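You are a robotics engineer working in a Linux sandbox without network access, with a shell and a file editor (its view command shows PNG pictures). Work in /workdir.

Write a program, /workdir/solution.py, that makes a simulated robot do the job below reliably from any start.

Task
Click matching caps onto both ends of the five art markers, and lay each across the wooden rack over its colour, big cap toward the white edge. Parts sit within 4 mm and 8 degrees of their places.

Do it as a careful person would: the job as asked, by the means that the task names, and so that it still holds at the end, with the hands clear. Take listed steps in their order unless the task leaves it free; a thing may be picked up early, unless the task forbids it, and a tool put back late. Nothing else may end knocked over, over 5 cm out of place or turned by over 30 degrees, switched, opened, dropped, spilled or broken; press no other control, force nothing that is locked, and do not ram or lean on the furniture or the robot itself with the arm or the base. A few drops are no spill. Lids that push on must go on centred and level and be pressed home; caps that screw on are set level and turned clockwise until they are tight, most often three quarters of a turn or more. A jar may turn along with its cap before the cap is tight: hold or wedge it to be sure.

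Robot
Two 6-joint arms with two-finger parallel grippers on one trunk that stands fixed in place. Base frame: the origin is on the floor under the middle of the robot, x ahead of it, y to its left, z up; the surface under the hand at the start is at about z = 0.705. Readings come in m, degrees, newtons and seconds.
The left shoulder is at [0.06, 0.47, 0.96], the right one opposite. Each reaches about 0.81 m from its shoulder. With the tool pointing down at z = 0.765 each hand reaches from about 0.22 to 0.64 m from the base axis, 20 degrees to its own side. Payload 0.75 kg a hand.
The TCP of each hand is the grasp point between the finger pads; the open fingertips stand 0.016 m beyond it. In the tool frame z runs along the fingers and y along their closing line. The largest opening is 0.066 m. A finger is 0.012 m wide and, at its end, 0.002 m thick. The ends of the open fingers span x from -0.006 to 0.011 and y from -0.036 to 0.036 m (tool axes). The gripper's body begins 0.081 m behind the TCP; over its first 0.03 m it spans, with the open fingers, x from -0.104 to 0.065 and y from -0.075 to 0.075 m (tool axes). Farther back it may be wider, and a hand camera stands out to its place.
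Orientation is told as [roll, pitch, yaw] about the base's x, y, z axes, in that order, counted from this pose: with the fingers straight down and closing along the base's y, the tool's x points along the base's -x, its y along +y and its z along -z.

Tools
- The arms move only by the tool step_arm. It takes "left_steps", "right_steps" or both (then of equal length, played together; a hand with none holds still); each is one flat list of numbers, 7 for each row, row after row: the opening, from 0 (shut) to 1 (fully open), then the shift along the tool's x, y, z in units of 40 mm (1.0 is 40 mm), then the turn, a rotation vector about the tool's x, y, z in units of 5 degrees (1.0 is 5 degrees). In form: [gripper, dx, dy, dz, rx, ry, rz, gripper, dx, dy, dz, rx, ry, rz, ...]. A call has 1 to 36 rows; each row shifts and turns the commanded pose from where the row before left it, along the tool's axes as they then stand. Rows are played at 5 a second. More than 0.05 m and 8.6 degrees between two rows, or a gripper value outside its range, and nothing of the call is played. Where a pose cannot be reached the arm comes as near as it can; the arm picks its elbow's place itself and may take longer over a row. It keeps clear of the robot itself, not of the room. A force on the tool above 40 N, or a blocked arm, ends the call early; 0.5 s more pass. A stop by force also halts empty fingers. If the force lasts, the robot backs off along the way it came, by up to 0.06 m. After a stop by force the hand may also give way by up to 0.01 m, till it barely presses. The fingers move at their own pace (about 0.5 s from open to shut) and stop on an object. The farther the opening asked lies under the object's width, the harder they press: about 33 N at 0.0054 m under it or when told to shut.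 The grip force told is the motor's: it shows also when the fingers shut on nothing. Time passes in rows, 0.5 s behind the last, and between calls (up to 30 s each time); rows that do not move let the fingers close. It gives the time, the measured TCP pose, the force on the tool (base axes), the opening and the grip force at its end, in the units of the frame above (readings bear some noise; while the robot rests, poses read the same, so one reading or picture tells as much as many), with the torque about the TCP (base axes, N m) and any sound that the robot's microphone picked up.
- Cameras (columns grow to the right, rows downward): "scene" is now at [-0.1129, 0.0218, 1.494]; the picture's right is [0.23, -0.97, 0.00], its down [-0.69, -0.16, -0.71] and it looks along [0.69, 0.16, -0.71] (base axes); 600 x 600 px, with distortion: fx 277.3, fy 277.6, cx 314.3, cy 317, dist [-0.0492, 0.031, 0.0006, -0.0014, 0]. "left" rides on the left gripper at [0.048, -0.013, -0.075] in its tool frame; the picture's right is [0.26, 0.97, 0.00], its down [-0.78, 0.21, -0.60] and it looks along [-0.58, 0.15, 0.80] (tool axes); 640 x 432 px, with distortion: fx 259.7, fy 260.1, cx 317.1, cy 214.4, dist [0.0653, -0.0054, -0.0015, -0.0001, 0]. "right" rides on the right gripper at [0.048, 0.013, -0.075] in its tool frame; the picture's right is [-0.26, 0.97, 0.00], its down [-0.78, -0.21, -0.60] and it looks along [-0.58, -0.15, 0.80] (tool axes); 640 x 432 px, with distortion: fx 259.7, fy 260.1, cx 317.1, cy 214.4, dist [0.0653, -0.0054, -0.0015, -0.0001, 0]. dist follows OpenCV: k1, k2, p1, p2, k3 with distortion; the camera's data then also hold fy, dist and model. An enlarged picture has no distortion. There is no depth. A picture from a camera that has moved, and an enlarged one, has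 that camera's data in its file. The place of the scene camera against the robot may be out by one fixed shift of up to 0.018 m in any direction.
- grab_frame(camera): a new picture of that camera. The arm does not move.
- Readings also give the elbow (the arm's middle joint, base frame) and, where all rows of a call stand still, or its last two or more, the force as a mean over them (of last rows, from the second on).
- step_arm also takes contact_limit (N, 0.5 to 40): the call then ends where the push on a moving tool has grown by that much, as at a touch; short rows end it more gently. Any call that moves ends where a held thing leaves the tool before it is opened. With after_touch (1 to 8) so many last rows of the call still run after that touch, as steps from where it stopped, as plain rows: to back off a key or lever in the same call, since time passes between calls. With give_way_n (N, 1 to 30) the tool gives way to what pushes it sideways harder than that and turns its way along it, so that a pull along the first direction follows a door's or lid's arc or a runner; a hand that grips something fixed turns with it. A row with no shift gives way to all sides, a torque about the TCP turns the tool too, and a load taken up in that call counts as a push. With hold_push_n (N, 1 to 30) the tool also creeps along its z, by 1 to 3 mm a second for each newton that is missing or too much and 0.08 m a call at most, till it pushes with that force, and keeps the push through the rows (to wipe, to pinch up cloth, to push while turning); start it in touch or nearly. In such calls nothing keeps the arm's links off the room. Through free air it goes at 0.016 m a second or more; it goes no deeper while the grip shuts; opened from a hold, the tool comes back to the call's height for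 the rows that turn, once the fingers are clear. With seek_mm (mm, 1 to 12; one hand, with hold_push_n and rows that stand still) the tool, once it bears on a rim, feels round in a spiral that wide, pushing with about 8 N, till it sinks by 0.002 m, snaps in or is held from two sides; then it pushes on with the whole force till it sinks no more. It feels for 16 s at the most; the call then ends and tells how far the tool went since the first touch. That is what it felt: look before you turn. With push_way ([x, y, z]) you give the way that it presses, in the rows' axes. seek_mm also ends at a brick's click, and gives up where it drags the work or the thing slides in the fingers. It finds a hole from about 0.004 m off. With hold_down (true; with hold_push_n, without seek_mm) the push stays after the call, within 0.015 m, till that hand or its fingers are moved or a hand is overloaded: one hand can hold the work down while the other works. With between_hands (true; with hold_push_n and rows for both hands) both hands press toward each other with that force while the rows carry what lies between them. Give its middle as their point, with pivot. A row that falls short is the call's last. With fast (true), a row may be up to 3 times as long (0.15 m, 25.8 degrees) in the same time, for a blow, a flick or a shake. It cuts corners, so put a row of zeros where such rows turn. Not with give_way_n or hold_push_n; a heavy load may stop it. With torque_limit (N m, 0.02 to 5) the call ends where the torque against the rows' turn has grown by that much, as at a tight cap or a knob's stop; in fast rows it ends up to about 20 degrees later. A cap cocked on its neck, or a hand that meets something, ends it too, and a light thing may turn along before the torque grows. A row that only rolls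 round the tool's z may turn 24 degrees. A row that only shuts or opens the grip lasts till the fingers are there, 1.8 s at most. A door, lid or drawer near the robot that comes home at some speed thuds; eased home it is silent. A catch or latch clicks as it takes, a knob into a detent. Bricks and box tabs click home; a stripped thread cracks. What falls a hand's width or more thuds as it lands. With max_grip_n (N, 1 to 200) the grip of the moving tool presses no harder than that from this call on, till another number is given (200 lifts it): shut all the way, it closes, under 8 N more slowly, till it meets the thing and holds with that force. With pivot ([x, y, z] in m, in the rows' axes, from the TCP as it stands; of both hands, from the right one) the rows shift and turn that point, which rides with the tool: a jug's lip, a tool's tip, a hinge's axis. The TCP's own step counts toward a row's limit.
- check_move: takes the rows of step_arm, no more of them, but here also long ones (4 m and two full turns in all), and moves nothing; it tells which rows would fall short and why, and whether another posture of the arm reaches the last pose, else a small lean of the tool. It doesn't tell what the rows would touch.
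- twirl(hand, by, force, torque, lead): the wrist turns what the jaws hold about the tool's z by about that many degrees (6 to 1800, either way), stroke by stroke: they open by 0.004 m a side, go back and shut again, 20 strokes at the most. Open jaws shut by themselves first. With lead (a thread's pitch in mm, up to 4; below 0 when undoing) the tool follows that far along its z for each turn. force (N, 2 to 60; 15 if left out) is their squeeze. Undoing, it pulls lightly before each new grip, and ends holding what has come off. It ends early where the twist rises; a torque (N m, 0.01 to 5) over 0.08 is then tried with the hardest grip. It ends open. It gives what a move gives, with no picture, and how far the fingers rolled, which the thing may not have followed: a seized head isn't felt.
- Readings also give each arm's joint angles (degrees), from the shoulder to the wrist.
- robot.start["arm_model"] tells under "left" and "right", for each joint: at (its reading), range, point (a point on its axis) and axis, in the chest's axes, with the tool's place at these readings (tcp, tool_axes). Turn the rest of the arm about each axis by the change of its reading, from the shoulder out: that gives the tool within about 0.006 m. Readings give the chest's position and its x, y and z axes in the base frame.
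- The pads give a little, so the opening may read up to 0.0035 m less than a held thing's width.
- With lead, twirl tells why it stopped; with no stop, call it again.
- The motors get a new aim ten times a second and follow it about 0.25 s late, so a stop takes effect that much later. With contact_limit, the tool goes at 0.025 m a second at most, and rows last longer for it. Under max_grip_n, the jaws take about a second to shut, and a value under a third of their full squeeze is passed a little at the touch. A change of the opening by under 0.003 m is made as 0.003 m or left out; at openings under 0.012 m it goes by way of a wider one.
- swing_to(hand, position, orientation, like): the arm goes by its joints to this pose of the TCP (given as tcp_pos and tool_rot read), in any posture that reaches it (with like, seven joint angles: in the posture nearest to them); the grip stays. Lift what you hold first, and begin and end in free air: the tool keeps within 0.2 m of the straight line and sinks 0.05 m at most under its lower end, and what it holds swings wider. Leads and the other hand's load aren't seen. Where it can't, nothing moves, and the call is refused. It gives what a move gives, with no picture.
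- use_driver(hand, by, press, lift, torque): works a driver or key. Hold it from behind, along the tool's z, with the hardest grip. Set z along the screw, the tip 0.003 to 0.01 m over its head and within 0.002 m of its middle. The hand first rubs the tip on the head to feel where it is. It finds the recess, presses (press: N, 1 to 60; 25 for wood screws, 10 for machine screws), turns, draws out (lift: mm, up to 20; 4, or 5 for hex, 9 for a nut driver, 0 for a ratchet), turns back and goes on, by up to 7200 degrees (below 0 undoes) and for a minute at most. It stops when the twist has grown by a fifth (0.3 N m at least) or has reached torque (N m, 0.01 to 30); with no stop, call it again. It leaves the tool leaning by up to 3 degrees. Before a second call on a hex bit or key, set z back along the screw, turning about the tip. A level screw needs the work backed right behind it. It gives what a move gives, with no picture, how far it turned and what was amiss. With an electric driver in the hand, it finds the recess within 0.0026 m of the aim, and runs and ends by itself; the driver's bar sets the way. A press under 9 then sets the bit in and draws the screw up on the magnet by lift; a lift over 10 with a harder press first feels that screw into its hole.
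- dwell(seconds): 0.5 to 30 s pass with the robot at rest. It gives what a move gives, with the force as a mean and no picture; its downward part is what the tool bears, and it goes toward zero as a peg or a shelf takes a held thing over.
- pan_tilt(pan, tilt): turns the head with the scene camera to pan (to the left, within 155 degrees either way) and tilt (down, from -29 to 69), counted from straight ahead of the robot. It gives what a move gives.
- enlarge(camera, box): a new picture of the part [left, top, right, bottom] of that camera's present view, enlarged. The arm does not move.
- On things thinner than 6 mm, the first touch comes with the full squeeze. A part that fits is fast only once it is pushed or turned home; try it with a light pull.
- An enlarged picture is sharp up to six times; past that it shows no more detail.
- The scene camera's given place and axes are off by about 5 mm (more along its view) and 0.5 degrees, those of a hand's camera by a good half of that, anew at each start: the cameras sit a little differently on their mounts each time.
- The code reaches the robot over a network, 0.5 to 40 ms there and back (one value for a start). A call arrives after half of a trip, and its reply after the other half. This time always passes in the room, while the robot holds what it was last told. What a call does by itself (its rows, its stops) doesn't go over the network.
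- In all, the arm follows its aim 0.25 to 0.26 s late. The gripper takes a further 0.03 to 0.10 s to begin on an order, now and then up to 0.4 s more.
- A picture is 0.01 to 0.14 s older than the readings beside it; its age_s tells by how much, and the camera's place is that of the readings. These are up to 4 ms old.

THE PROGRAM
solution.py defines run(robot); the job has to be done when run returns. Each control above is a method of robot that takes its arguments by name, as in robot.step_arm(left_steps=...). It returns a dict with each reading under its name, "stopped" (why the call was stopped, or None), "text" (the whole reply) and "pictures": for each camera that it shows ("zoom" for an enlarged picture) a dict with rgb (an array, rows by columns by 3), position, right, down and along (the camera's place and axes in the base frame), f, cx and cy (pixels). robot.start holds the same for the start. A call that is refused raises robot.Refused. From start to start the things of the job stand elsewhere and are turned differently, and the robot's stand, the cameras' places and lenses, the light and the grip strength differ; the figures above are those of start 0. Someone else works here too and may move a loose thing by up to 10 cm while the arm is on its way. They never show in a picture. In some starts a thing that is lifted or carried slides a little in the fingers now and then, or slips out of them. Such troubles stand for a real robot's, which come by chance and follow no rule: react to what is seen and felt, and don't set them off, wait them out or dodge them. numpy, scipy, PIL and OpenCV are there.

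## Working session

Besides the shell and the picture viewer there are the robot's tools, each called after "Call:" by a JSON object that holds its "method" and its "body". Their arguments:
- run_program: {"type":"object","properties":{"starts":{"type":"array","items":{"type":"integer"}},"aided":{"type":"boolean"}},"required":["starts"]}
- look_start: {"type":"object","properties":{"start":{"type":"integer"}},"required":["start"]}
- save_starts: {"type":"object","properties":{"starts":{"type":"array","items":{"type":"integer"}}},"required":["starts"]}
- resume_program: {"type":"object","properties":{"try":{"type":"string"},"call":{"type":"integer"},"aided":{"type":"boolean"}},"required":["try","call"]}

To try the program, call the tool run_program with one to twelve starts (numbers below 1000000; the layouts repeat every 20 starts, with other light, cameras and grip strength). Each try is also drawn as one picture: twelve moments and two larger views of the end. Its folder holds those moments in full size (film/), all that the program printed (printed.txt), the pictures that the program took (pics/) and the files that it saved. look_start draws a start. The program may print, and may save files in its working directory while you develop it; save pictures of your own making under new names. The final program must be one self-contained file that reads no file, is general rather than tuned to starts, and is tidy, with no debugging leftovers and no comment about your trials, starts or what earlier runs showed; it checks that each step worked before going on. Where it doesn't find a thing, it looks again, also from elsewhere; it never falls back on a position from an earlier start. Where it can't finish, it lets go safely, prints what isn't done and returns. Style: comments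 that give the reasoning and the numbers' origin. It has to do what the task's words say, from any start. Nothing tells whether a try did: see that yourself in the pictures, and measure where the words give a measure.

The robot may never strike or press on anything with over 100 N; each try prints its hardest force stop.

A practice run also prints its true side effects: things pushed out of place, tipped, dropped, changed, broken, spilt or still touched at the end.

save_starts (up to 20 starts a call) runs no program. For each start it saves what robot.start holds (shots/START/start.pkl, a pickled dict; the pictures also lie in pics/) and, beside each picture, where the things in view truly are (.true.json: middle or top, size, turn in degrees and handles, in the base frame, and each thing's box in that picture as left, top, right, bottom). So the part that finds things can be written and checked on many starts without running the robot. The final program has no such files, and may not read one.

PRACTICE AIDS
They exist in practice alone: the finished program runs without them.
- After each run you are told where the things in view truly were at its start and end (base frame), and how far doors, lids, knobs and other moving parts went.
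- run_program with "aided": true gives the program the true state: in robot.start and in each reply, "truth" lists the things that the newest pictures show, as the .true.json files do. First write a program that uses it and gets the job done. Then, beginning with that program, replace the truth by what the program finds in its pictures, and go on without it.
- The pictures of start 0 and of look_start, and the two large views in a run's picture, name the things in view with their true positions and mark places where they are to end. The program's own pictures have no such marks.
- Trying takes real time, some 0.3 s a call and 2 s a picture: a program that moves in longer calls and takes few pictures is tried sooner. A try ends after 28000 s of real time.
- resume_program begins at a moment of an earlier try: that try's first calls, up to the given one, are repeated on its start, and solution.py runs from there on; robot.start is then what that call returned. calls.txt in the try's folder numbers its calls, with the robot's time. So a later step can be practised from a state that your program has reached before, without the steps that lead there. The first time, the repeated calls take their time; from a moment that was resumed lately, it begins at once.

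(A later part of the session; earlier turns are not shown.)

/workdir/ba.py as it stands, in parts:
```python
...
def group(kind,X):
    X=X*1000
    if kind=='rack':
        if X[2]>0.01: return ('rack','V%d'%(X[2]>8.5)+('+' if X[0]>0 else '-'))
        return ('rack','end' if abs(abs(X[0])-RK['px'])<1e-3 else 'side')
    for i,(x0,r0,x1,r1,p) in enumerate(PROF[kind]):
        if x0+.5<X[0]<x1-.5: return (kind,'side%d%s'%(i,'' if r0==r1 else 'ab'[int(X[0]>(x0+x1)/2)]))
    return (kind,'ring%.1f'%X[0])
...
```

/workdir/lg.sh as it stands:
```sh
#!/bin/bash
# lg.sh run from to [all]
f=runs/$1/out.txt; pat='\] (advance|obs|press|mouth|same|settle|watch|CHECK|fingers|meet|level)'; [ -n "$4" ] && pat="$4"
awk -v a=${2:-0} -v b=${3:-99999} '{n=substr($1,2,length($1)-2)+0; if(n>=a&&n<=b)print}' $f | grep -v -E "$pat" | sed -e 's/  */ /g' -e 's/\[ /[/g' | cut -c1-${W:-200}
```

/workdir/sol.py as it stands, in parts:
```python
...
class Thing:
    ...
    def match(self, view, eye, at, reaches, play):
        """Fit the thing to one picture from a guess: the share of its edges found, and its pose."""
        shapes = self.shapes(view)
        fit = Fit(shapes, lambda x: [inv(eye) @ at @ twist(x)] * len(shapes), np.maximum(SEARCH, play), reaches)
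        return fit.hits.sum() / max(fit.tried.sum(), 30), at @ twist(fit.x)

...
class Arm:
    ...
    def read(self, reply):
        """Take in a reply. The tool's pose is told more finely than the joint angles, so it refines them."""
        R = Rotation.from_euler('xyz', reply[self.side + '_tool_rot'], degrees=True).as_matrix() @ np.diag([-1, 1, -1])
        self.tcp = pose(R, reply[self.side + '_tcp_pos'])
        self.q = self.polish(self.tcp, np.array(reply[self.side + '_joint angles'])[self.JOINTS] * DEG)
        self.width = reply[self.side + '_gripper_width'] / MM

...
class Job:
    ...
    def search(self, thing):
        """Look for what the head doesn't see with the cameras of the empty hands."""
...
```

Call:
{"method": "run_program", "body": {"starts": [205,202,203,204,210,211,218,219], "aided": true}}

```text
start 205: the program ran to its end; ended at 1136 s after 757 calls; force stops 0; side effects: none; picture: runs/037_start205/film.png
truly, at the start (base frame, m): wooden marker rack middle [0.564, 0.073, 0.727], turned -74.0 degrees; red art marker middle [0.472, 0.345, 0.721], turned 92.0 degrees; yellow art marker middle [0.381, 0.34, 0.721], turned 101.0 degrees; green art marker middle [0.32, 0.325, 0.721], turned 93.0 degrees; blue art marker middle [0.529, 0.33, 0.721], turned 99.0 degrees; purple art marker middle [0.427, 0.32, 0.721], turned 97.0 degrees; big red art marker cap middle [0.42, -0.033, 0.722], turned 101.0 degrees; small red art marker cap middle [0.36, -0.141, 0.721], turned 105.0 degrees; big yellow art marker cap middle [0.314, -0.038, 0.722], turned 90.0 degrees; small yellow art marker cap middle [0.518, -0.145, 0.721], turned 82.0 degrees; big green art marker cap middle [0.522, -0.038, 0.722], turned 104.0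 degrees; small green art marker cap middle [0.417, -0.15, 0.721], turned 86.0 degrees; big blue art marker cap middle [0.372, -0.053, 0.722], turned 110.0 degrees; small blue art marker cap middle [0.463, -0.135, 0.721], turned 100.0 degrees; big purple art marker cap middle [0.465, -0.048, 0.722], turned 86.0 degrees; small purple art marker cap middle [0.316, -0.147, 0.721], turned 90.0 degrees
truly, at the end (base frame, m): wooden marker rack middle [0.564, 0.074, 0.727], turned -75.0 degrees; red art marker middle [0.627, 0.084, 0.739], turned 10.0 degrees; yellow art marker middle [0.596, 0.076, 0.739], turned -74.0 degrees; green art marker middle [0.565, 0.068, 0.739], turned -74.0 degrees; blue art marker middle [0.535, 0.059, 0.739], turned -119.0 degrees; purple art marker middle [0.504, 0.05, 0.739], turned -71.0 degrees; big red art marker cap middle [0.64, 0.038, 0.74], turned 16.0 degrees; small red art marker cap middle [0.607, 0.157, 0.738], turned -164.0 degrees; big yellow art marker cap middle [0.609, 0.029, 0.74], turned 16.0 degrees; small yellow art marker cap middle [0.576, 0.148, 0.737], turned -165.0 degrees; big green art marker cap middle [0.578, 0.021, 0.74], turned 15.0 degrees; small green art marker cap middle [0.545, 0.14, 0.737], turned -165.0 degrees; big blue art marker cap middle [0.547, 0.012, 0.74], turned 16.0 degrees; small blue art marker cap middle [0.515, 0.131, 0.737], turned -165.0 degrees; big purple art marker cap middle [0.516, 0.004, 0.74], turned 15.0 degrees; small purple art marker cap middle [0.484, 0.123, 0.737], turned -165.0 degrees
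todo [] []

start 202: the program ran to its end; ended at 1246 s after 795 calls; force stops 0; side effects: none; picture: runs/037_start202/film.png
truly, at the start (base frame, m): wooden marker rack middle [0.545, 0.158, 0.726], turned -4.0 degrees; red art marker middle [0.472, 0.345, 0.721], turned 104.0 degrees; yellow art marker middle [0.381, 0.34, 0.721], turned 113.0 degrees; green art marker middle [0.32, 0.325, 0.721], turned 105.0 degrees; blue art marker middle [0.529, 0.33, 0.721], turned 111.0 degrees; purple art marker middle [0.427, 0.32, 0.721], turned 109.0 degrees; big red art marker cap middle [0.42, -0.033, 0.722], turned 116.0 degrees; small red art marker cap middle [0.36, -0.141, 0.721], turned 107.0 degrees; big yellow art marker cap middle [0.314, -0.038, 0.722], turned 106.0 degrees; small yellow art marker cap middle [0.518, -0.145, 0.721], turned 83.0 degrees; big green art marker cap middle [0.522, -0.038, 0.722], turned 118.0 degrees; small green art marker cap middle [0.417, -0.15, 0.721], turned 88.0 degrees; big blue art marker cap middle [0.372, -0.053, 0.722], turned 123.0 degrees; small blue art marker cap middle [0.463, -0.135, 0.721], turned 102.0 degrees; big purple art marker cap middle [0.465, -0.048, 0.722], turned 102.0 degrees; small purple art marker cap middle [0.316, -0.147, 0.721], turned 92.0 degrees
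truly, at the end (base frame, m): wooden marker rack middle [0.545, 0.159, 0.726], turned -4.0 degrees; red art marker middle [0.557, 0.222, 0.738], turned -94.0 degrees; yellow art marker middle [0.554, 0.19, 0.738], turned 86.0 degrees; green art marker middle [0.553, 0.158, 0.738], turned -102.0 degrees; blue art marker middle [0.55, 0.126, 0.738], turned -107.0 degrees; purple art marker middle [0.549, 0.094, 0.738], turned 177.0 degrees; big red art marker cap middle [0.605, 0.219, 0.738], turned 86.0 degrees; small red art marker cap middle [0.482, 0.227, 0.738], turned -94.0 degrees; big yellow art marker cap middle [0.602, 0.187, 0.738], turned 86.0 degrees; small yellow art marker cap middle [0.479, 0.195, 0.738], turned -94.0 degrees; big green art marker cap middle [0.601, 0.155, 0.738], turned 86.0 degrees; small green art marker cap middle [0.478, 0.163, 0.738], turned -94.0 degrees; big blue art marker cap middle [0.598, 0.123, 0.738], turned 86.0 degrees; small blue art marker cap middle [0.475, 0.131, 0.738], turned -94.0 degrees; big purple art marker cap middle [0.596, 0.091, 0.738], turned 86.0 degrees; small purple art marker cap middle [0.474, 0.099, 0.738], turned -94.0 degrees
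todo [] []

start 203: the program ran to its end; ended at 1072 s after 729 calls; force stops 0; side effects: none; picture: runs/037_start203/film.png
truly, at the start (base frame, m): wooden marker rack middle [0.33, 0.159, 0.726], turned 23.0 degrees; red art marker middle [0.473, 0.365, 0.721], turned 74.0 degrees; yellow art marker middle [0.383, 0.362, 0.721], turned 83.0 degrees; green art marker middle [0.321, 0.347, 0.721], turned 75.0 degrees; blue art marker middle [0.531, 0.35, 0.721], turned 81.0 degrees; purple art marker middle [0.428, 0.341, 0.721], turned 79.0 degrees; big red art marker cap middle [0.417, -0.012, 0.722], turned 79.0 degrees; small red art marker cap middle [0.356, -0.119, 0.721], turned 103.0 degrees; big yellow art marker cap middle [0.311, -0.016, 0.722], turned 69.0 degrees; small yellow art marker cap middle [0.514, -0.125, 0.721], turned 80.0 degrees; big green art marker cap middle [0.52, -0.018, 0.722], turned 82.0 degrees; small green art marker cap middle [0.413, -0.129, 0.721], turned 84.0 degrees; big blue art marker cap middle [0.369, -0.031, 0.722], turned 89.0 degrees; small blue art marker cap middle [0.46, -0.115, 0.721], turned 98.0 degrees; big purple art marker cap middle [0.462, -0.027, 0.722], turned 65.0 degrees; small purple art marker cap middle [0.312, -0.125, 0.721], turned 88.0 degrees
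truly, at the end (base frame, m): wooden marker rack middle [0.33, 0.159, 0.726], turned 23.0 degrees; red art marker middle [0.31, 0.22, 0.738], turned -67.0 degrees; yellow art marker middle [0.325, 0.191, 0.738], turned -67.0 degrees; green art marker middle [0.336, 0.161, 0.738], turned -67.0 degrees; blue art marker middle [0.349, 0.132, 0.738], turned -67.0 degrees; purple art marker middle [0.361, 0.102, 0.738], turned -78.0 degrees; big red art marker cap middle [0.355, 0.239, 0.738], turned 113.0 degrees; small red art marker cap middle [0.241, 0.191, 0.738], turned -67.0 degrees; big yellow art marker cap middle [0.369, 0.21, 0.738], turned 113.0 degrees; small yellow art marker cap middle [0.256, 0.162, 0.738], turned -67.0 degrees; big green art marker cap middle [0.38, 0.18, 0.738], turned 113.0 degrees; small green art marker cap middle [0.267, 0.132, 0.738], turned -67.0 degrees; big blue art marker cap middle [0.393, 0.15, 0.738], turned 113.0 degrees; small blue art marker cap middle [0.279, 0.103, 0.738], turned -67.0 degrees; big purple art marker cap middle [0.405, 0.121, 0.738], turned 113.0 degrees; small purple art marker cap middle [0.292, 0.073, 0.738], turned -67.0 degrees
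todo [] []

start 204: the program ran to its end; ended at 1124 s after 738 calls; force stops 1, the hardest at 40 N; side effects: none; picture: runs/037_start204/film.png
truly, at the start (base frame, m): wooden marker rack middle [0.491, 0.025, 0.726], turned 84.0 degrees; red art marker middle [0.52, 0.266, 0.721], turned 90.0 degrees; yellow art marker middle [0.429, 0.262, 0.721], turned 100.0 degrees; green art marker middle [0.368, 0.247, 0.721], turned 91.0 degrees; blue art marker middle [0.577, 0.251, 0.721], turned 98.0 degrees; purple art marker middle [0.475, 0.241, 0.721], turned 96.0 degrees; big red art marker cap middle [0.466, -0.111, 0.722], turned 99.0 degrees; small red art marker cap middle [0.406, -0.219, 0.721], turned 105.0 degrees; big yellow art marker cap middle [0.36, -0.116, 0.722], turned 88.0 degrees; small yellow art marker cap middle [0.564, -0.224, 0.721], turned 82.0 degrees; big green art marker cap middle [0.569, -0.117, 0.722], turned 103.0 degrees; small green art marker cap middle [0.463, -0.229, 0.721], turned 86.0 degrees; big blue art marker cap middle [0.418, -0.131, 0.722], turned 109.0 degrees; small blue art marker cap middle [0.509, -0.214, 0.721], turned 100.0 degrees; big purple art marker cap middle [0.511, -0.126, 0.722], turned 84.0 degrees; small purple art marker cap middle [0.362, -0.225, 0.721], turned 90.0 degrees
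truly, at the end (base frame, m): wooden marker rack middle [0.492, 0.025, 0.726], turned 84.0 degrees; red art marker middle [0.428, 0.038, 0.738], turned -6.0 degrees; yellow art marker middle [0.46, 0.035, 0.738], turned 174.0 degrees; green art marker middle [0.492, 0.032, 0.738], turned 174.0 degrees; blue art marker middle [0.524, 0.028, 0.738], turned 174.0 degrees; purple art marker middle [0.556, 0.026, 0.738], turned 174.0 degrees; big red art marker cap middle [0.433, 0.085, 0.738], turned 174.0 degrees; small red art marker cap middle [0.421, -0.037, 0.738], turned -6.0 degrees; big yellow art marker cap middle [0.465, 0.083, 0.738], turned 174.0 degrees; small yellow art marker cap middle [0.453, -0.039, 0.738], turned -6.0 degrees; big green art marker cap middle [0.497, 0.08, 0.738], turned 174.0 degrees; small green art marker cap middle [0.484, -0.043, 0.738], turned -6.0 degrees; big blue art marker cap middle [0.529, 0.076, 0.738], turned 174.0 degrees; small blue art marker cap middle [0.516, -0.046, 0.738], turned -6.0 degrees; big purple art marker cap middle [0.561, 0.074, 0.738], turned -5.0 degrees; small purple art marker cap middle [0.548, -0.048, 0.738], turned -6.0 degrees
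stopped in row 3 (right hand): the force on the tool passed its limit at 40 N (the readings are from after the stop); the commanded pose is now the measured one
todo [] []

start 210: the program ran to its end; ended at 1145 s after 751 calls; force stops 0; side effects: none; picture: runs/037_start210/film.png
truly, at the start (base frame, m): wooden marker rack middle [0.407, 0.012, 0.726], turned 0.0 degrees; red art marker middle [0.522, 0.195, 0.721], turned 78.0 degrees; yellow art marker middle [0.431, 0.19, 0.721], turned 88.0 degrees; green art marker middle [0.37, 0.175, 0.721], turned 79.0 degrees; blue art marker middle [0.579, 0.18, 0.721], turned 86.0 degrees; purple art marker middle [0.477, 0.17, 0.721], turned 83.0 degrees; big red art marker cap middle [0.47, -0.183, 0.722], turned 85.0 degrees; small red art marker cap middle [0.41, -0.291, 0.721], turned 104.0 degrees; big yellow art marker cap middle [0.364, -0.188, 0.722], turned 73.0 degrees; small yellow art marker cap middle [0.568, -0.295, 0.721], turned 81.0 degrees; big green art marker cap middle [0.572, -0.188, 0.722], turned 88.0 degrees; small green art marker cap middle [0.467, -0.3, 0.721], turned 85.0 degrees; big blue art marker cap middle [0.422, -0.203, 0.722], turned 94.0 degrees; small blue art marker cap middle [0.513, -0.285, 0.721], turned 99.0 degrees; big purple art marker cap middle [0.515, -0.198, 0.722], turned 69.0 degrees; small purple art marker cap middle [0.366, -0.297, 0.721], turned 89.0 degrees
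truly, at the end (base frame, m): wooden marker rack middle [0.407, 0.012, 0.726], turned 0.0 degrees; red art marker middle [0.413, 0.076, 0.738], turned 91.0 degrees; yellow art marker middle [0.415, 0.044, 0.738], turned -90.0 degrees; green art marker middle [0.414, 0.012, 0.738], turned -90.0 degrees; blue art marker middle [0.414, -0.02, 0.738], turned -90.0 degrees; purple art marker middle [0.415, -0.052, 0.738], turned 90.0 degrees; big red art marker cap middle [0.461, 0.076, 0.738], turned 90.0 degrees; small red art marker cap middle [0.338, 0.075, 0.738], turned -90.0 degrees; big yellow art marker cap middle [0.463, 0.044, 0.738], turned 90.0 degrees; small yellow art marker cap middle [0.34, 0.043, 0.738], turned -90.0 degrees; big green art marker cap middle [0.462, 0.012, 0.738], turned 90.0 degrees; small green art marker cap middle [0.339, 0.011, 0.738], turned -90.0 degrees; big blue art marker cap middle [0.462, -0.02, 0.738], turned 90.0 degrees; small blue art marker cap middle [0.339, -0.021, 0.738], turned -90.0 degrees; big purple art marker cap middle [0.463, -0.052, 0.738], turned -89.0 degrees; small purple art marker cap middle [0.34, -0.053, 0.738], turned -90.0 degrees
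todo [] []

start 211: the program ran to its end; ended at 1158 s after 747 calls; force stops 0; side effects: none; picture: runs/037_start211/film.png
truly, at the start (base frame, m): wooden marker rack middle [0.492, -0.04, 0.726], turned 136.0 degrees; red art marker middle [0.422, 0.195, 0.721], turned 104.0 degrees; yellow art marker middle [0.331, 0.19, 0.721], turned 112.0 degrees; green art marker middle [0.27, 0.175, 0.721], turned 105.0 degrees; blue art marker middle [0.479, 0.18, 0.721], turned 111.0 degrees; purple art marker middle [0.377, 0.17, 0.721], turned 109.0 degrees; big red art marker cap middle [0.37, -0.183, 0.722], turned 115.0 degrees; small red art marker cap middle [0.31, -0.291, 0.721], turned 106.0 degrees; big yellow art marker cap middle [0.264, -0.188, 0.722], turned 105.0 degrees; small yellow art marker cap middle [0.468, -0.295, 0.721], turned 83.0 degrees; big green art marker cap middle [0.472, -0.188, 0.722], turned 118.0 degrees; small green art marker cap middle [0.367, -0.3, 0.721], turned 87.0 degrees; big blue art marker cap middle [0.322, -0.203, 0.722], turned 123.0 degrees; small blue art marker cap middle [0.413, -0.285, 0.721], turned 101.0 degrees; big purple art marker cap middle [0.415, -0.198, 0.722], turned 101.0 degrees; small purple art marker cap middle [0.266, -0.297, 0.721], turned 92.0 degrees
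truly, at the end (base frame, m): wooden marker rack middle [0.492, -0.04, 0.726], turned 136.0 degrees; red art marker middle [0.443, -0.081, 0.738], turned -134.0 degrees; yellow art marker middle [0.466, -0.059, 0.738], turned -134.0 degrees; green art marker middle [0.487, -0.035, 0.738], turned -134.0 degrees; blue art marker middle [0.51, -0.013, 0.738], turned 168.0 degrees; purple art marker middle [0.532, 0.011, 0.738], turned 56.0 degrees; big red art marker cap middle [0.408, -0.048, 0.738], turned 46.0 degrees; small red art marker cap middle [0.496, -0.134, 0.738], turned 46.0 degrees; big yellow art marker cap middle [0.431, -0.026, 0.738], turned 46.0 degrees; small yellow art marker cap middle [0.519, -0.112, 0.738], turned 46.0 degrees; big green art marker cap middle [0.453, -0.002, 0.738], turned -134.0 degrees; small green art marker cap middle [0.541, -0.088, 0.738], turned 46.0 degrees; big blue art marker cap middle [0.476, 0.02, 0.738], turned -134.0 degrees; small blue art marker cap middle [0.564, -0.065, 0.738], turned 46.0 degrees; big purple art marker cap middle [0.497, 0.044, 0.738], turned -134.0 degrees; small purple art marker cap middle [0.585, -0.042, 0.738], turned 46.0 degrees
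todo [] []

start 218: the program ran to its end; ended at 1078 s after 731 calls; force stops 0; side effects: none; picture: runs/037_start218/film.png
truly, at the start (base frame, m): wooden marker rack middle [0.462, 0.139, 0.726], turned 86.0 degrees; red art marker middle [0.475, 0.337, 0.721], turned 93.0 degrees; yellow art marker middle [0.384, 0.333, 0.721], turned 102.0 degrees; green art marker middle [0.322, 0.318, 0.721], turned 94.0 degrees; blue art marker middle [0.532, 0.322, 0.721], turned 100.0 degrees; purple art marker middle [0.43, 0.312, 0.721], turned 98.0 degrees; big red art marker cap middle [0.419, -0.04, 0.722], turned 102.0 degrees; small red art marker cap middle [0.358, -0.147, 0.721], turned 105.0 degrees; big yellow art marker cap middle [0.313, -0.044, 0.722], turned 91.0 degrees; small yellow art marker cap middle [0.516, -0.154, 0.721], turned 82.0 degrees; big green art marker cap middle [0.522, -0.046, 0.722], turned 105.0 degrees; small green art marker cap middle [0.415, -0.158, 0.721], turned 86.0 degrees; big blue art marker cap middle [0.371, -0.06, 0.722], turned 111.0 degrees; small blue art marker cap middle [0.461, -0.143, 0.721], turned 100.0 degrees; big purple art marker cap middle [0.464, -0.056, 0.722], turned 87.0 degrees; small purple art marker cap middle [0.314, -0.154, 0.721], turned 90.0 degrees
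truly, at the end (base frame, m): wooden marker rack middle [0.463, 0.139, 0.726], turned 86.0 degrees; red art marker middle [0.399, 0.15, 0.738], turned 177.0 degrees; yellow art marker middle [0.431, 0.149, 0.738], turned -172.0 degrees; green art marker middle [0.463, 0.146, 0.738], turned -172.0 degrees; blue art marker middle [0.495, 0.144, 0.738], turned -50.0 degrees; purple art marker middle [0.527, 0.141, 0.738], turned -107.0 degrees; big red art marker cap middle [0.403, 0.198, 0.738], turned 176.0 degrees; small red art marker cap middle [0.394, 0.075, 0.738], turned -4.0 degrees; big yellow art marker cap middle [0.435, 0.197, 0.738], turned 176.0 degrees; small yellow art marker cap middle [0.426, 0.074, 0.738], turned -4.0 degrees; big green art marker cap middle [0.466, 0.194, 0.738], turned 176.0 degrees; small green art marker cap middle [0.458, 0.071, 0.738], turned -4.0 degrees; big blue art marker cap middle [0.498, 0.192, 0.738], turned 176.0 degrees; small blue art marker cap middle [0.49, 0.069, 0.738], turned -4.0 degrees; big purple art marker cap middle [0.53, 0.189, 0.738], turned 176.0 degrees; small purple art marker cap middle [0.521, 0.067, 0.738], turned -4.0 degrees
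todo [] []

start 219: the program ran to its end; ended at 1461 s after 911 calls; force stops 0; side effects: none; picture: runs/037_start219/film.png
truly, at the start (base frame, m): wooden marker rack middle [0.46, 0.03, 0.726], turned 90.0 degrees; red art marker middle [0.426, 0.216, 0.721], turned 99.0 degrees; yellow art marker middle [0.336, 0.212, 0.721], turned 108.0 degrees; green art marker middle [0.274, 0.197, 0.721], turned 100.0 degrees; blue art marker middle [0.483, 0.2, 0.721], turned 106.0 degrees; purple art marker middle [0.381, 0.191, 0.721], turned 104.0 degrees; big red art marker cap middle [0.37, -0.162, 0.722], turned 110.0 degrees; small red art marker cap middle [0.309, -0.269, 0.721], turned 105.0 degrees; big yellow art marker cap middle [0.265, -0.166, 0.722], turned 99.0 degrees; small yellow art marker cap middle [0.467, -0.275, 0.721], turned 82.0 degrees; big green art marker cap middle [0.473, -0.168, 0.722], turned 113.0 degrees; small green art marker cap middle [0.366, -0.279, 0.721], turned 86.0 degrees; big blue art marker cap middle [0.323, -0.181, 0.722], turned 118.0 degrees; small blue art marker cap middle [0.413, -0.264, 0.721], turned 100.0 degrees; big purple art marker cap middle [0.415, -0.177, 0.722], turned 95.0 degrees; small purple art marker cap middle [0.265, -0.275, 0.721], turned 90.0 degrees
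truly, at the end (base frame, m): wooden marker rack middle [0.46, 0.03, 0.726], turned 90.0 degrees; red art marker middle [0.396, 0.037, 0.738], turned 0.0 degrees; yellow art marker middle [0.428, 0.036, 0.738], turned 0.0 degrees; green art marker middle [0.46, 0.037, 0.738], turned 0.0 degrees; blue art marker middle [0.492, 0.037, 0.738], turned 0.0 degrees; purple art marker middle [0.524, 0.039, 0.738], turned 0.0 degrees; big red art marker cap middle [0.396, 0.085, 0.738], turned -180.0 degrees; small red art marker cap middle [0.397, -0.038, 0.738], turned 0.0 degrees; big yellow art marker cap middle [0.428, 0.084, 0.738], turned -180.0 degrees; small yellow art marker cap middle [0.429, -0.039, 0.738], turned 0.0 degrees; big green art marker cap middle [0.46, 0.085, 0.738], turned 0.0 degrees; small green art marker cap middle [0.461, -0.038, 0.738], turned 0.0 degrees; big blue art marker cap middle [0.492, 0.085, 0.738], turned -180.0 degrees; small blue art marker cap middle [0.493, -0.038, 0.738], turned 0.0 degrees; big purple art marker cap middle [0.524, 0.087, 0.738], turned -180.0 degrees; small purple art marker cap middle [0.525, -0.036, 0.738], turned 0.0 degrees
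todo [] []
```

```bash
cd /workdir && grep -h -c find_hand runs/037*/out.txt | tr '\n' ' '; grep find_hand runs/037*/out.txt | cut -c1-160; echo; for r in runs/037*; do echo $r $(grep -c -E 'squeeze ' $r/out.txt) $(grep clicked $r/out.txt | awk '{printf "%s ", $6}'); done; python3 - <<'EOF'
import glob,re,numpy as np
v=[]
for f in glob.glob('runs/037*/out.txt'):
    for l in open(f):
        m=re.match(r'\[(\d+)\] in_sight \[([^\]]*)\] \[([^\]]*)\]',l)
        if m:
            h,t=(np.array(m[i].split(),float) for i in (2,3)); s=h[1:]/np.maximum(t[1:],8); v.append((s.min(),f[5:17],m[1],h,t))
v.sort(key=lambda x:x[0]); print(len(v)); [print(x) for x in v[:10]]
EOF
grep -n STOPPED runs/037_start204/out.txt | cut -c1-100; python3 ev.py 037 | grep -E 'end|037' | cut -c1-200
```

```text
2 2 4 2 10 4 8 4 runs/037_start202/out.txt:[105] find_hand left [ 20  31 109] [ 31   6 104] [ 1.8  -1.31  0.65  0.04 -1.13  0.31]
runs/037_start202/out.txt:[105] find_hand right [33 18 12] [33 17 11] [-2.91  0.23  1.65 -0.08  0.14 -1.07]
runs/037_start203/out.txt:[54] find_hand left [  0   0 148] [  0   0 143] [-2.54  1.71  3.11 -0.   -0.81  0.27]
runs/037_start203/out.txt:[54] find_hand right [ 0  2 33] [ 0  0 33] [ 2.4   4.47 -2.2   0.14  0.41 -0.54]
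runs/037_start204/out.txt:[54] find_hand left [  0   3 126] [  0   4 119] [-0.26 -3.46  2.61  0.01 -0.2   0.37]
runs/037_start204/out.txt:[54] find_hand right [ 0  6 30] [ 0  4 29] [ 1.01  3.27  0.76 -0.    0.03 -0.01]
runs/037_start204/out.txt:[267] find_hand left [ 20   0 123] [36  3 80] [ 5.93 -6.11 -5.22  0.12 -2.02 -0.83]
runs/037_start204/out.txt:[267] find_hand right [26 23 21] [26 23 21] [ 4.95  4.96 -0.64 -0.1   0.3   0.82]
runs/037_start205/out.txt:[55] find_hand left [ 52   0 161] [ 51   0 147] [ 0.12 -8.29 -1.58 -0.14 -0.7   0.01]
runs/037_start205/out.txt:[55] find_hand right [53  0 29] [50  0 29] [-8.12 -5.85  7.68  0.16  1.51 -1.03]
runs/037_start210/out.txt:[117] find_hand left [ 30   0 147] [ 25   0 146] [ 4.1  -3.02 -2.28  0.09 -0.32 -0.57]
runs/037_start210/out.txt:[117] find_hand right [34  7 24] [33  6 24] [ 0.57  1.13  1.65 -0.06 -0.2  -0.6 ]
runs/037_start210/out.txt:[275] find_hand left [  2  19 135] [32  7 98] [ 0.41 -0.14  0.64  0.05 -1.45 -0.17]
runs/037_start210/out.txt:[275] find_hand right [34 10 24] [34  2 23] [-1.38  0.37  2.23 -0.14 -0.4  -1.08]
runs/037_start210/out.txt:[364] find_hand left [  0   4 138] [  0   6 122] [-0.68 -0.59  0.66 -0.03 -0.14  0.33]
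runs/037_start210/out.txt:[364] find_hand right [ 0  6 29] [ 0  6 29] [-0.73  0.28  1.63 -0.   -0.26  0.51]
runs/037_start210/out.txt:[414] find_hand left [ 22   0 139] [ 22   9 110] [ 3.42 -3.43 -3.27  0.16 -0.68 -0.26]
runs/037_start210/out.txt:[414] find_hand right [31 14 20] [33  5 23] [ 0.17  0.83  1.66 -0.12  0.31 -1.32]
runs/037_start210/out.txt:[700] find_hand left [ 44   0 134] [ 45  10 112] [ 1.99 -2.35 -1.73  0.09  0.68 -0.11]
runs/037_start210/out.txt:[700] find_hand right [48 15 19] [46 15 20] [ 0.65  1.41  1.56 -0.   -0.04 -0.08]
runs/037_start211/out.txt:[52] find_hand left [  0   0 143] [  0   0 134] [-5.92  1.32  2.26  0.01 -0.9   0.56]
runs/037_start211/out.txt:[52] find_hand right [ 0  0 30] [ 0  0 23] [-3.58  2.32  0.63  0.02 -0.39  0.42]
runs/037_start211/out.txt:[659] find_hand left [ 46  18 127] [ 34   3 137] [-0.24  0.31 -0.29  0.34 -1.49  0.21]
runs/037_start211/out.txt:[659] find_hand right [40  0 24] [46  6  3] [ 0.49  1.11  0.15 -0.01  0.54 -0.11]
runs/037_start218/out.txt:[53] find_hand left [ 31   0 131] [ 31   0 130] [ 5.29 -7.61  0.23  0.16  0.23 -0.39]
runs/037_start218/out.txt:[53] find_hand right [31  0 15] [17  0 22] [-19.39  -5.89   5.32   0.03  -0.77  -0.14]
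runs/037_start218/out.txt:[398] find_hand left [ 23   4 141] [ 25   4 112] [ 3.92 -4.45 -3.87  0.32 -1.96 -0.93]
runs/037_start218/out.txt:[398] find_hand right [26  9 20] [24  0 23] [ 1.74  2.43 -0.6   0.22  0.18  1.27]
runs/037_start218/out.txt:[543] find_hand left [  2  25 144] [32  5 98] [-0.35  0.16  0.86 -0.03 -3.21 -0.11]
runs/037_start218/out.txt:[543] find_hand right [24 18 28] [26 23 13] [-1.26 -0.33  2.52  0.09  0.18  0.28]
runs/037_start218/out.txt:[680] find_hand left [ 24   0 151] [ 36   6 112] [ 2.15 -2.75 -2.31 -0.08 -1.22 -0.67]
runs/037_start218/out.txt:[680] find_hand right [45 10 22] [45 10 22] [-0.73  0.35  1.09 -0.04 -0.59 -1.44]
runs/037_start219/out.txt:[120] find_hand left [  0  15 146] [  0  12 140] [ 1.07  0.77  3.33 -0.12  1.86  0.26]
runs/037_start219/out.txt:[120] find_hand right [ 0 31 15] [ 0 31 14] [0.16 0.26 2.86 0.05 0.01 0.58]
runs/037_start219/out.txt:[423] find_hand left [  0  37 102] [  0   7 105] [-0.45  1.62 -0.13  0.19  3.92 -1.1 ]
runs/037_start219/out.txt:[423] find_hand right [ 0 37 15] [ 0 36 14] [ 0.11  0.01  2.14 -0.06 -0.06 -0.2 ]

runs/037_start202 1 1 1 1 0 1 1 1 1 1 1
runs/037_start203 0 1 1 1 1 1 1 1 1 1 1
runs/037_start204 0 1 1 1 1 1 1 1 1 1 1
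runs/037_start205 0 1 1 1 1 1 1 1 1 1 1
runs/037_start210 0 1 1 1 1 1 1 1 1 1 1
runs/037_start211 0 1 1 1 1 1 1 1 1 1 1
runs/037_start218 0 1 1 1 1 1 1 1 1 1 1
runs/037_start219 1 1 1 1 1 0 1 1 1 1 1
340
(np.float64(0.0), '037_start203', '54', array([  0.,   0., 143.]), array([  0.,  16., 188.]))
(np.float64(0.0), '037_start211', '52', array([  0.,   0., 134.]), array([  0.,   2., 188.]))
(np.float64(0.0), '037_start211', '52', array([  0.,   0., 134.]), array([  0.,   0., 188.]))
(np.float64(0.0), '037_start205', '55', array([ 51.,   0., 147.]), array([ 71.,   5., 188.]))
(np.float64(0.0), '037_start218', '53', array([ 31.,   0., 130.]), array([ 65.,   0., 188.]))
(np.float64(0.0), '037_start218', '53', array([ 37.,   0., 131.]), array([ 68.,   1., 188.]))
(np.float64(0.0), '037_start210', '117', array([ 25.,   0., 146.]), array([ 55.,  17., 198.]))
(np.float64(0.08571428571428572), '037_start211', '659', array([ 34.,   3., 137.]), array([ 60.,  35., 198.]))
(np.float64(0.10714285714285714), '037_start204', '267', array([36.,  3., 80.]), array([ 53.,  28., 198.]))
(np.float64(0.13793103448275862), '037_start218', '398', array([ 25.,   4., 112.]), array([ 51.,  29., 198.]))
333:[374] STOPPED stopped in row 3 (right hand): the force on the tool passed its limit at 40 N (the
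037_start202
  end {'red': [-0.6, -0.3, 0.3], 'yellow': [-1.3, -0.4, 0.3], 'green': [-0.1, -0.4, 0.3], 'blue': [-0.8, -0.5, 0.3], 'purple': [-0.1, -0.5, 0.2]}
037_start203
  end {'red': [-2.2, 0.1, -0.2], 'yellow': [-0.2, -0.3, 0.0], 'green': [-1.7, -0.2, 0.0], 'blue': [-1.8, -0.2, -0.6], 'purple': [-1.8, -0.3, 0.0]}
037_start204
  end {'red': [-2.4, 0.5, 0.4], 'yellow': [-1.0, 0.5, 0.4], 'green': [-1.2, 0.8, -0.0], 'blue': [-1.4, 0.6, -0.1], 'purple': [0.0, 0.6, -0.1]}
037_start205
  end {'red': [-1.9, -0.5, 0.5], 'yellow': [-1.2, -0.7, 0.5], 'green': [-1.5, -0.7, 0.5], 'blue': [-0.7, -0.5, 0.1], 'purple': [-1.0, -0.5, 0.1]}
037_start210
  end {'red': [-2.1, -0.5, 0.5], 'yellow': [-0.1, -0.5, 0.5], 'green': [-1.1, -0.5, 0.5], 'blue': [-1.1, -0.5, 0.5], 'purple': [-0.1, -0.5, 0.5]}
037_start211
  end {'red': [-1.3, 0.5, -0.3], 'yellow': [-2.5, 0.7, -0.3], 'green': [-1.7, 0.1, -0.3], 'blue': [-2.6, -0.0, -0.0], 'purple': [-1.4, 0.5, -0.3]}
037_start218
  end {'red': [-1.6, 0.2, -0.2], 'yellow': [-0.4, 0.2, -0.2], 'green': [-1.2, 0.5, 0.3], 'blue': [-0.9, 0.5, 0.3], 'purple': [-1.2, 0.9, -0.2]}
037_start219
  end {'red': [-1.1, -0.5, 0.5], 'yellow': [-2.1, -0.5, 0.5], 'green': [-1.1, -0.5, 0.5], 'blue': [-1.1, -0.5, 0.5], 'purple': [0.9, -0.5, 0.5]}
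```

```bash
cd /workdir && for a in "218 53 58" "210 117 125" "211 659 667" "204 267 275" "218 398 406"; do set -- $a; echo "== $a"; bash lg.sh 037_start$1 $2 $3 '\] (same|locate|advance)' | sed -E 's/\[[-0-9. ]+\] ([lrs][0-9])/\1/g' | cut -c1-210; done; python3 - <<'EOF'
import cv2,numpy as np
ims=[]
for r,n in (('218',53),('210',117),('211',659),('204',267)):
    row=[]
    for k in ('','_1','_2'):
        im=cv2.imread(f'runs/037_start{r}/fits/{n:03d}{k}.jpg'); s=380/im.shape[0]; row.append(cv2.resize(im,None,fx=s,fy=s,interpolation=cv2.INTER_AREA))
    ims.append(np.hstack(row))
cv2.imwrite('m.png',np.vstack(ims))
EOF
```

```text
== 218 53 58
[53] in_sight [31 0 130] [65 0 188] [5.32 -7.64 0.2 0.16 0.23 -0.39]
[53] find_hand left [31 0 131] [31 0 130] [5.29 -7.61 0.23 0.16 0.23 -0.39]
[53] find_hand right [31 0 15] [17 0 22] [-19.39 -5.89 5.32 0.03 -0.77 -0.14]
[53] obs left [2.71 -4.76 2.04 0.52 0.68 0.04] right [0.38 1.53 0.77 -0.06 0.42 -0.38] <purple marker> l107/150 r0/1 s130/188 <big purple cap> [-0.06 0.18 0.23 -1.25 0.28]
[53] stage [60.6 6.5 3.94] [-0.82 0.21]
[53] obs left [0.55 -0.58 -0.41 -0.01 -0.06 -0.03] right [0.38 0.43 -0.28 0. -0. -0. ] <purple marker> l107/150 r0/1 s130/188 <big purple cap> [0.06 0.03 -0.09 -0.08 0.08] l
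[53] watch [60.73 6.55 3.95] [-0.95 0.17]
[53] in_sight [37 0 131] [68 1 188] [-0.05 0.05 0.05 -0.03 -0.04 0.02]
== 210 117 125
[117] in_sight [25 0 146] [55 17 198] [4.11 -3.06 -2.47 0.09 -0.52 -0.52]
[117] find_hand left [30 0 147] [25 0 146] [4.1 -3.02 -2.28 0.09 -0.32 -0.57]
[117] find_hand right [34 7 24] [33 6 24] [0.57 1.13 1.65 -0.06 -0.2 -0.6 ]
[117] obs left [2.02 -0.18 -0.1 -0.36 -0.64 -0.07] right [0.86 0.77 -0.18 0.13 -0.14 0.28] <purple marker> l104/131 r3/35 s146/198 <small purple cap> [-1.11 -0.22 1.9 -3.
[117] stage [35.54 2.79 0.84] [-3.77 -0.98]
[117] obs left [0.8 -0.92 -0.8 -0. -0.01 0.04] right [1.33 1.08 -0.18 0.01 -0.01 0.01] <purple marker> l105/131 r9/36 s146/198 <small purple cap> [0.16 0.08 -0.78 1.87 0.03]
[117] watch [34.79 2.29 1.21] [-1.93 -0.9 ]
[117] in_sight [35 10 147] [54 36 198] [-0.1 0.1 0.09 -0. -0.06 0.06]
[124] obs left [0.1 -0.31 -0.34 -0. -0.03 0. ] right [-0.07 0.25 0.27 -0.01 0.02 0.04] <purple marker> l89/126 r30/63 s138/198 <small purple cap> [0.43 0.13 -0.49 0.31 0.19
[124] watch [19.74 -0.42 -0.23] [0.2 -0.11]
[124] in_sight [21 30 138] [50 63 198] [-0. 0.02 0.02 0. -0. 0.01]
== 211 659 667
[659] in_sight [34 3 137] [60 35 198] [-0.29 0.33 -0.45 0.41 -1.65 0.15]
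[659] find_hand left [46 18 127] [34 3 137] [-0.24 0.31 -0.29 0.34 -1.49 0.21]
[659] find_hand right [40 0 24] [46 6 3] [0.49 1.11 0.15 -0.01 0.54 -0.11]
[659] obs left [-0.62 1.44 0.37 0.14 -0.16 0.18] right [-0.34 -0.01 0.35 0.2 0.06 -0. ] <purple marker> l60/129 r15/38 s136/198 <small purple cap> [-0.32 0.05 0.81 -0.57 
[659] stage [30.72 0.27 -2.71] [-0.27 -1.93]
[659] obs left [0.21 -1.17 -1.41 -0.03 -0.04 -0.04] right [0.94 1.11 -0.58 0. -0.01 -0.01] <purple marker> l58/129 r15/37 s135/198 <small purple cap> [0.15 0.04 -0.41 0.33 
[659] watch [30.71 0.21 -2.69] [-0.04 -1.74]
[659] in_sight [48 15 135] [62 38 198] [-0. 0.03 0.03 -0.01 -0.04 0.03]
== 204 267 275
[267] in_sight [36 3 80] [53 28 198] [3.57 -3.91 -1.51 0.19 -0.47 -0.71]
[267] find_hand left [20 0 123] [36 3 80] [5.93 -6.11 -5.22 0.12 -2.02 -0.83]
[267] find_hand right [26 23 21] [26 23 21] [4.95 4.96 -0.64 -0.1 0.3 0.82]
[267] obs left [-5.24 5.77 5.1 -0.15 1.99 0.58] right [0.02 0.51 -0.44 -0.01 0.25 0.14] <blue marker> l83/126 r20/35 s122/198 <small blue cap> [-0.88 0.02 2.52 -1.21 -0.1
[267] stage [33.04 3.29 -3.87] [-0.96 -2.32]
[267] obs left [0.42 -0.46 -0.45 0. -0.01 0.02] right [0.73 0.53 -0.29 0. -0. 0.01] <blue marker> l83/126 r20/36 s122/198 <small blue cap> l39/57
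[267] watch [32.82 3.27 -3.82] [-0.93 -2.25]
[267] in_sight [40 31 122] [57 37 198] [-0.17 0.25 0.17 0.27 -0.12 0.13]
[275] obs left [0.57 -0.03 -0.36 0. -0.03 -0.03] right [0.21 0.48 0.37 0. -0.03 -0.01] <blue marker> l73/117 r55/66 s116/198 <small blue cap> l3
[275] watch [19.84 -0.83 -0.39] [0.97 -0.05]
[275] in_sight [35 55 116] [54 66 198] [0. 0. 0. 0. -0.01 -0. ]
== 218 398 406
[398] in_sight [25 4 112] [51 29 198] [1.72 -2.49 -1.14 0.23 -1.71 -0.27]
[398] find_hand left [23 4 141] [25 4 112] [3.92 -4.45 -3.87 0.32 -1.96 -0.93]
[398] find_hand right [26 9 20] [24 0 23] [1.74 2.43 -0.6 0.22 0.18 1.27]
[398] obs left [-2.78 3.38 2.7 -0.7 1.64 0.68] right [-0.19 -0.3 0.05 -0.07 -0.02 -0.37] <green marker> l89/133 r0/32 s144/198 <small green cap> [-0.51 -0.08 1.33 -0.8 0.
[398] stage [32.01 2.4 -5.22] [-1.18 -2.63]
[398] obs left [-0.38 0.35 0.41 0.02 0.02 0.05] right [0.78 1.32 0.01 0. 0. 0.01] <green marker> l91/134 r18/38 s144/198 <small green cap> l1
[398] watch [30.72 0.84 -3.5 ] [1.06 -2.69]
[398] in_sight [18 18 144] [55 38 198] [-0.01 0.02 0.01 0.08 -0.02 0.03]
[406] obs left [-0.19 -0.06 0.28 0.01 0.03 0.04] right [-0.16 -0.19 -0.18 -0. 0.01 0.03] <green marker> l84/126 r36/51 s132/198 <small green cap> [-0.28 -0.03 0.27 0.94 -0.
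[406] watch [21.43 -1.23 0.33] [0.96 0.63]
[406] in_sight [19 36 132] [49 51 198] [-0. -0. 0. -0.02 0. 0.01]
```

View /workdir/m.png

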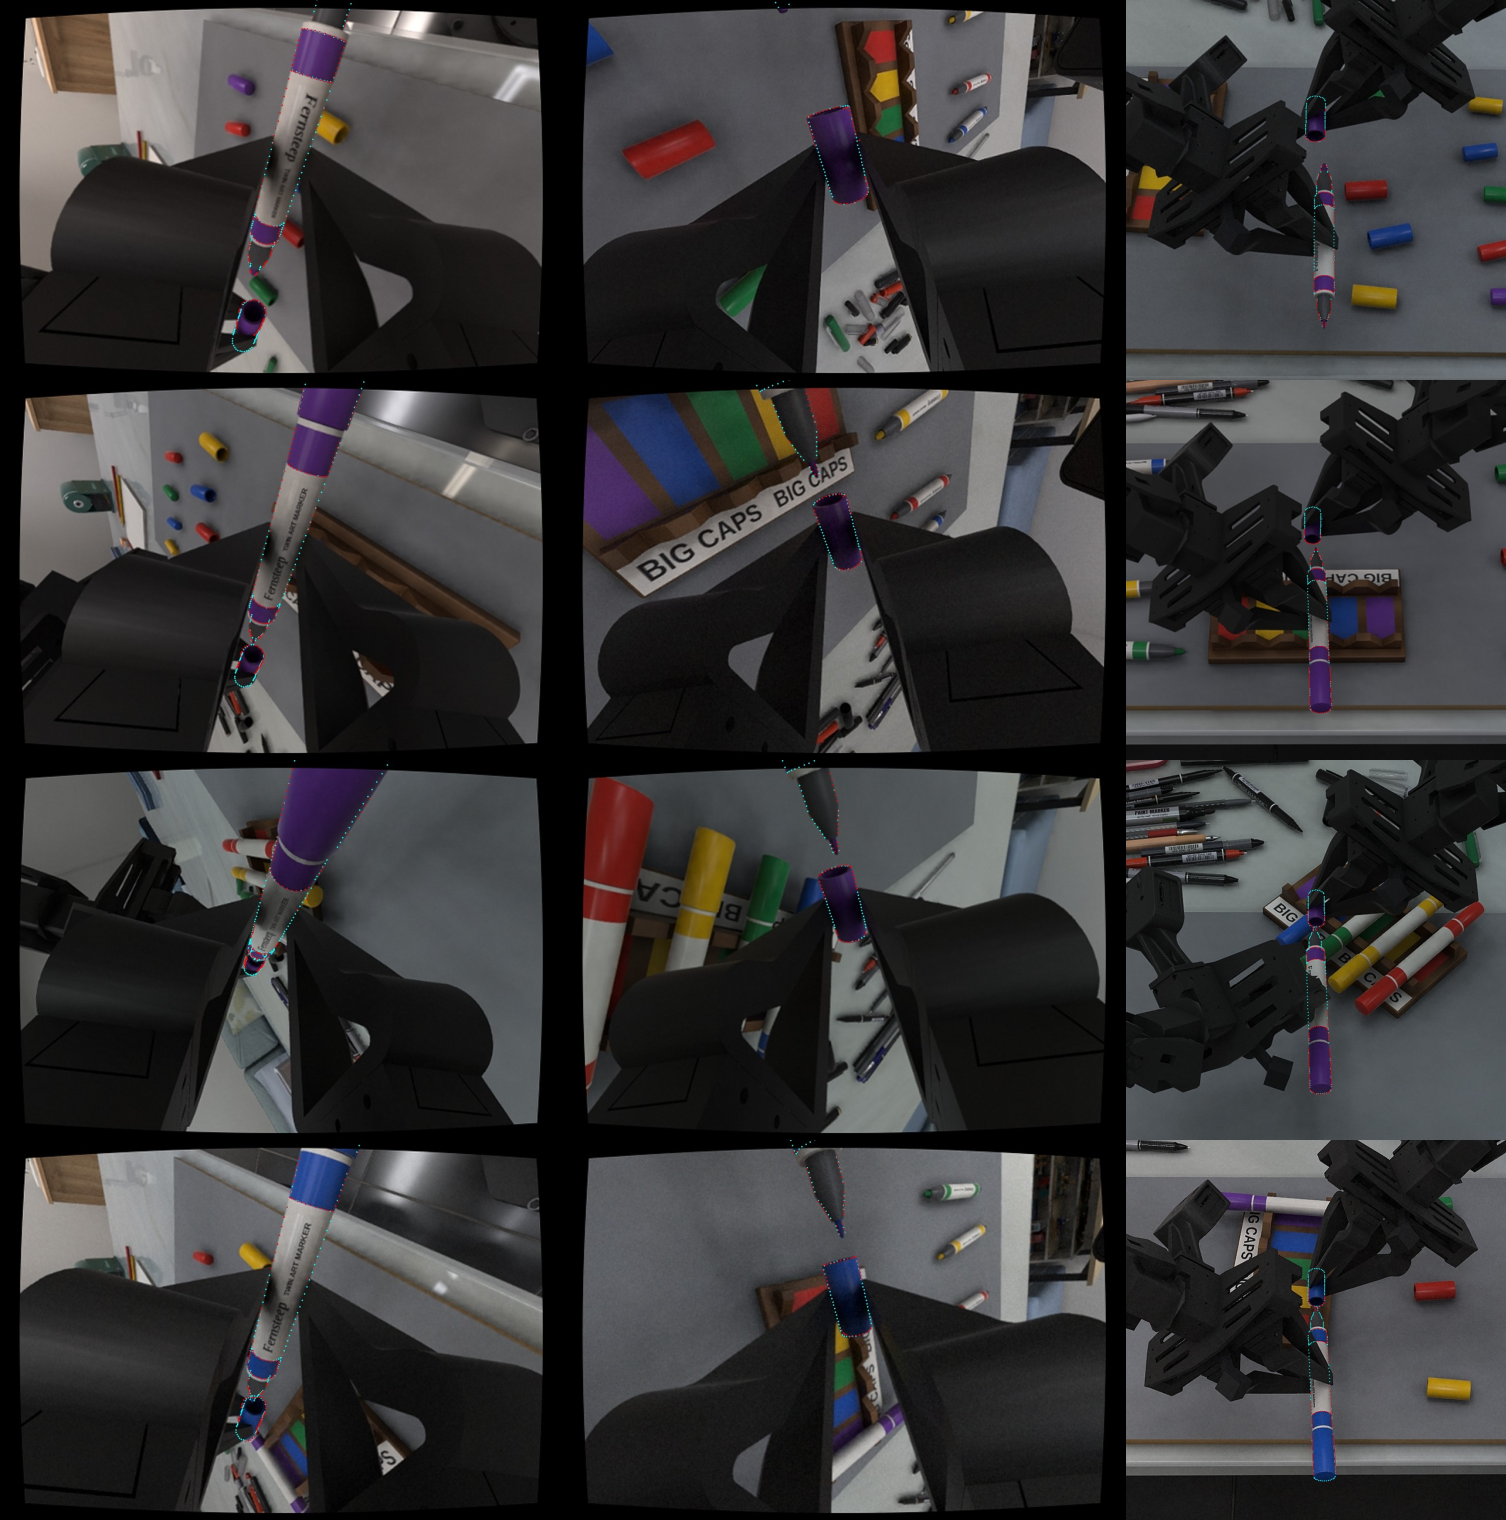

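```bash
cd /workdir && python3 - <<'EOF'
import glob,re,numpy as np
A=[];B=[]
for f in sorted(glob.glob('runs/0[23]*/out.txt')):
    run=f.split('/')[1]
    if run<'026': continue
    L=open(f).read().splitlines()
    for i,l in enumerate(L):
        if re.match(r'\[\d+\] watch',l):
            o=L[i-1]
            m=re.search(r'marker> \[[^\]]*\]((?: [lrs]\d+/\d+)+)',o); c=re.search(r'cap> \[[^\]]*\]((?: [lrs]\d+/\d+)+)',o)
            M,C=({k:int(h) for k,h,t in re.findall(r'([lrs])(\d+)/(\d+)',g.group(1))} for g in (m,c))
            x=M.get('r',0)+C.get('l',0); A.append((x+M.get('s',0),run,l[:6])); B.append((x+C.get('s',0),run,l[:6]))
print(len(A),sorted(A)[:4],sorted(B)[:6])
EOF
bash lg.sh 037_start204 360 385 '\] (same|locate|advance|obs)' | cut -c1-170; bash lg.sh 037_start219 395 470 '\] (same|locate|advance|obs|settle)' | grep -E 'press|clicked|SOUND' | cut -c1-120
```

```text
869 [(85, '037_start210', '[646] '), (101, '037_start210', '[507] '), (103, '037_start210', '[654] '), (115, '032_start7', '[423] ')] [(23, '037_start211', '[52] w'), (27, '030_start7', '[422] '), (27, '033_start14', '[53] w'), (27, '034_start31', '[52] w'), (28, '032_start7', '[423] '), (31, '028_start0', '[562] ')]
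[363] watch [12.33 -0.11 0.42] [0.77 0.09]
[363] in_sight [36 52 93] [54 83 188] [0.01 0.03 0.01 0.03 -0.02 -0.04]
[364] press 3.0 [3.28 -0.17 0.01] [1.18 -0.25] [3.1, -3.5, -2.0] [2.1, 2.1, -1.3]
[365] press 6.0 [0.94 0. -0.08] [1.26 -0.32] [-8.0, 1.1, -2.2] [13.0, 7.8, -2.5]
[366] press 9.0 [1.2 -0.09 0.11] [1.06 -0.17] [-18.9, 8.8, -0.1] [18.3, 9.4, -1.1]
[367] press 12.0 [1.14 0.01 0.24] [0.96 -0.46] [-12.9, 0.7, -1.5] [16.7, 5.0, -1.9]
[368] press 15.0 [1.06 0.13 0.37] [1.03 -0.38] [-17.0, 2.6, -1.0] [16.1, 1.4, -0.4]
[369] press 16.5 [1.06 0.06 0.31] [1.13 -0.24] [-10.0, -4.1, -3.4] [24.5, 8.5, -0.2]
[370] press 18.0 [1.06 0.3 0.24] [1.14 -0.63] [-16.9, -0.5, -2.0] [21.0, 4.1, -1.5]
[371] press 19.5 [0.97 0.37 0.45] [1.14 -0.63] [-18.6, -0.9, -2.1] [18.7, 0.0, 0.9]
[372] press 21.0 [0.98 0.58 0.33] [1.21 -0.53] [-27.7, 5.3, -1.7] [24.4, 5.3, 0.2]
[373] press 22.5 [0.9 0.46 0.36] [0.92 -0.41] [-22.6, -0.9, -4.1] [31.0, 9.8, -2.2]
[374] STOPPED stopped in row 3 (right hand): the force on the tool passed its limit at 40 N (the readings are from after the stop); the commanded pose is now the measured
[374] SOUND snap
[374] PRINT stopped in row 3 (right hand): the force on the tool passed its limit at 40 N (the readings are from after the stop); the commanded pose is now the measured o
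[374] clicked big green cap 1 0.9
[381] plan small green cap right 0.0 tilt 0 way 1 roll 0
[385] sight small green cap 0.97 [-0.47 -0.12 -0.01 -0. -0. -0.3 ]
[442] press 3.0 [0.8 0.02 0.68] [0.39 -0.19] [-0.3, -2.0, -1.7] [8.2, 5.4, -2.1]
[443] press 6.0 [0.68 0.27 0.37] [-0.13 -0.63] [-4.3, -0.8, 0.4] [7.2, 0.8, -1.6]
[444] press 9.0 [0.5 -0.46 0.82] [0.3 0.04] [-8.7, 3.8, 1.8] [8.5, 1.9, -0.2]
[445] press 12.0 [0.39 -0.22 0.37] [-0.02 -0.61] [-11.7, 4.3, 2.4] [18.2, 5.8, 0.0]
[446] press 15.0 [0.23 -0.23 0.41] [-0.11 -0.38] [-17.9, 4.5, 1.5] [14.4, 2.4, 0.1]
[447] SOUND snap
[447] press 16.5 [-1.03 0.33 0.41] [-0.3 -0.45] [-18.2, 1.0, 0.6] [16.8, 1.6, 0.9]
[448] clicked small green cap 1 -1.0
```

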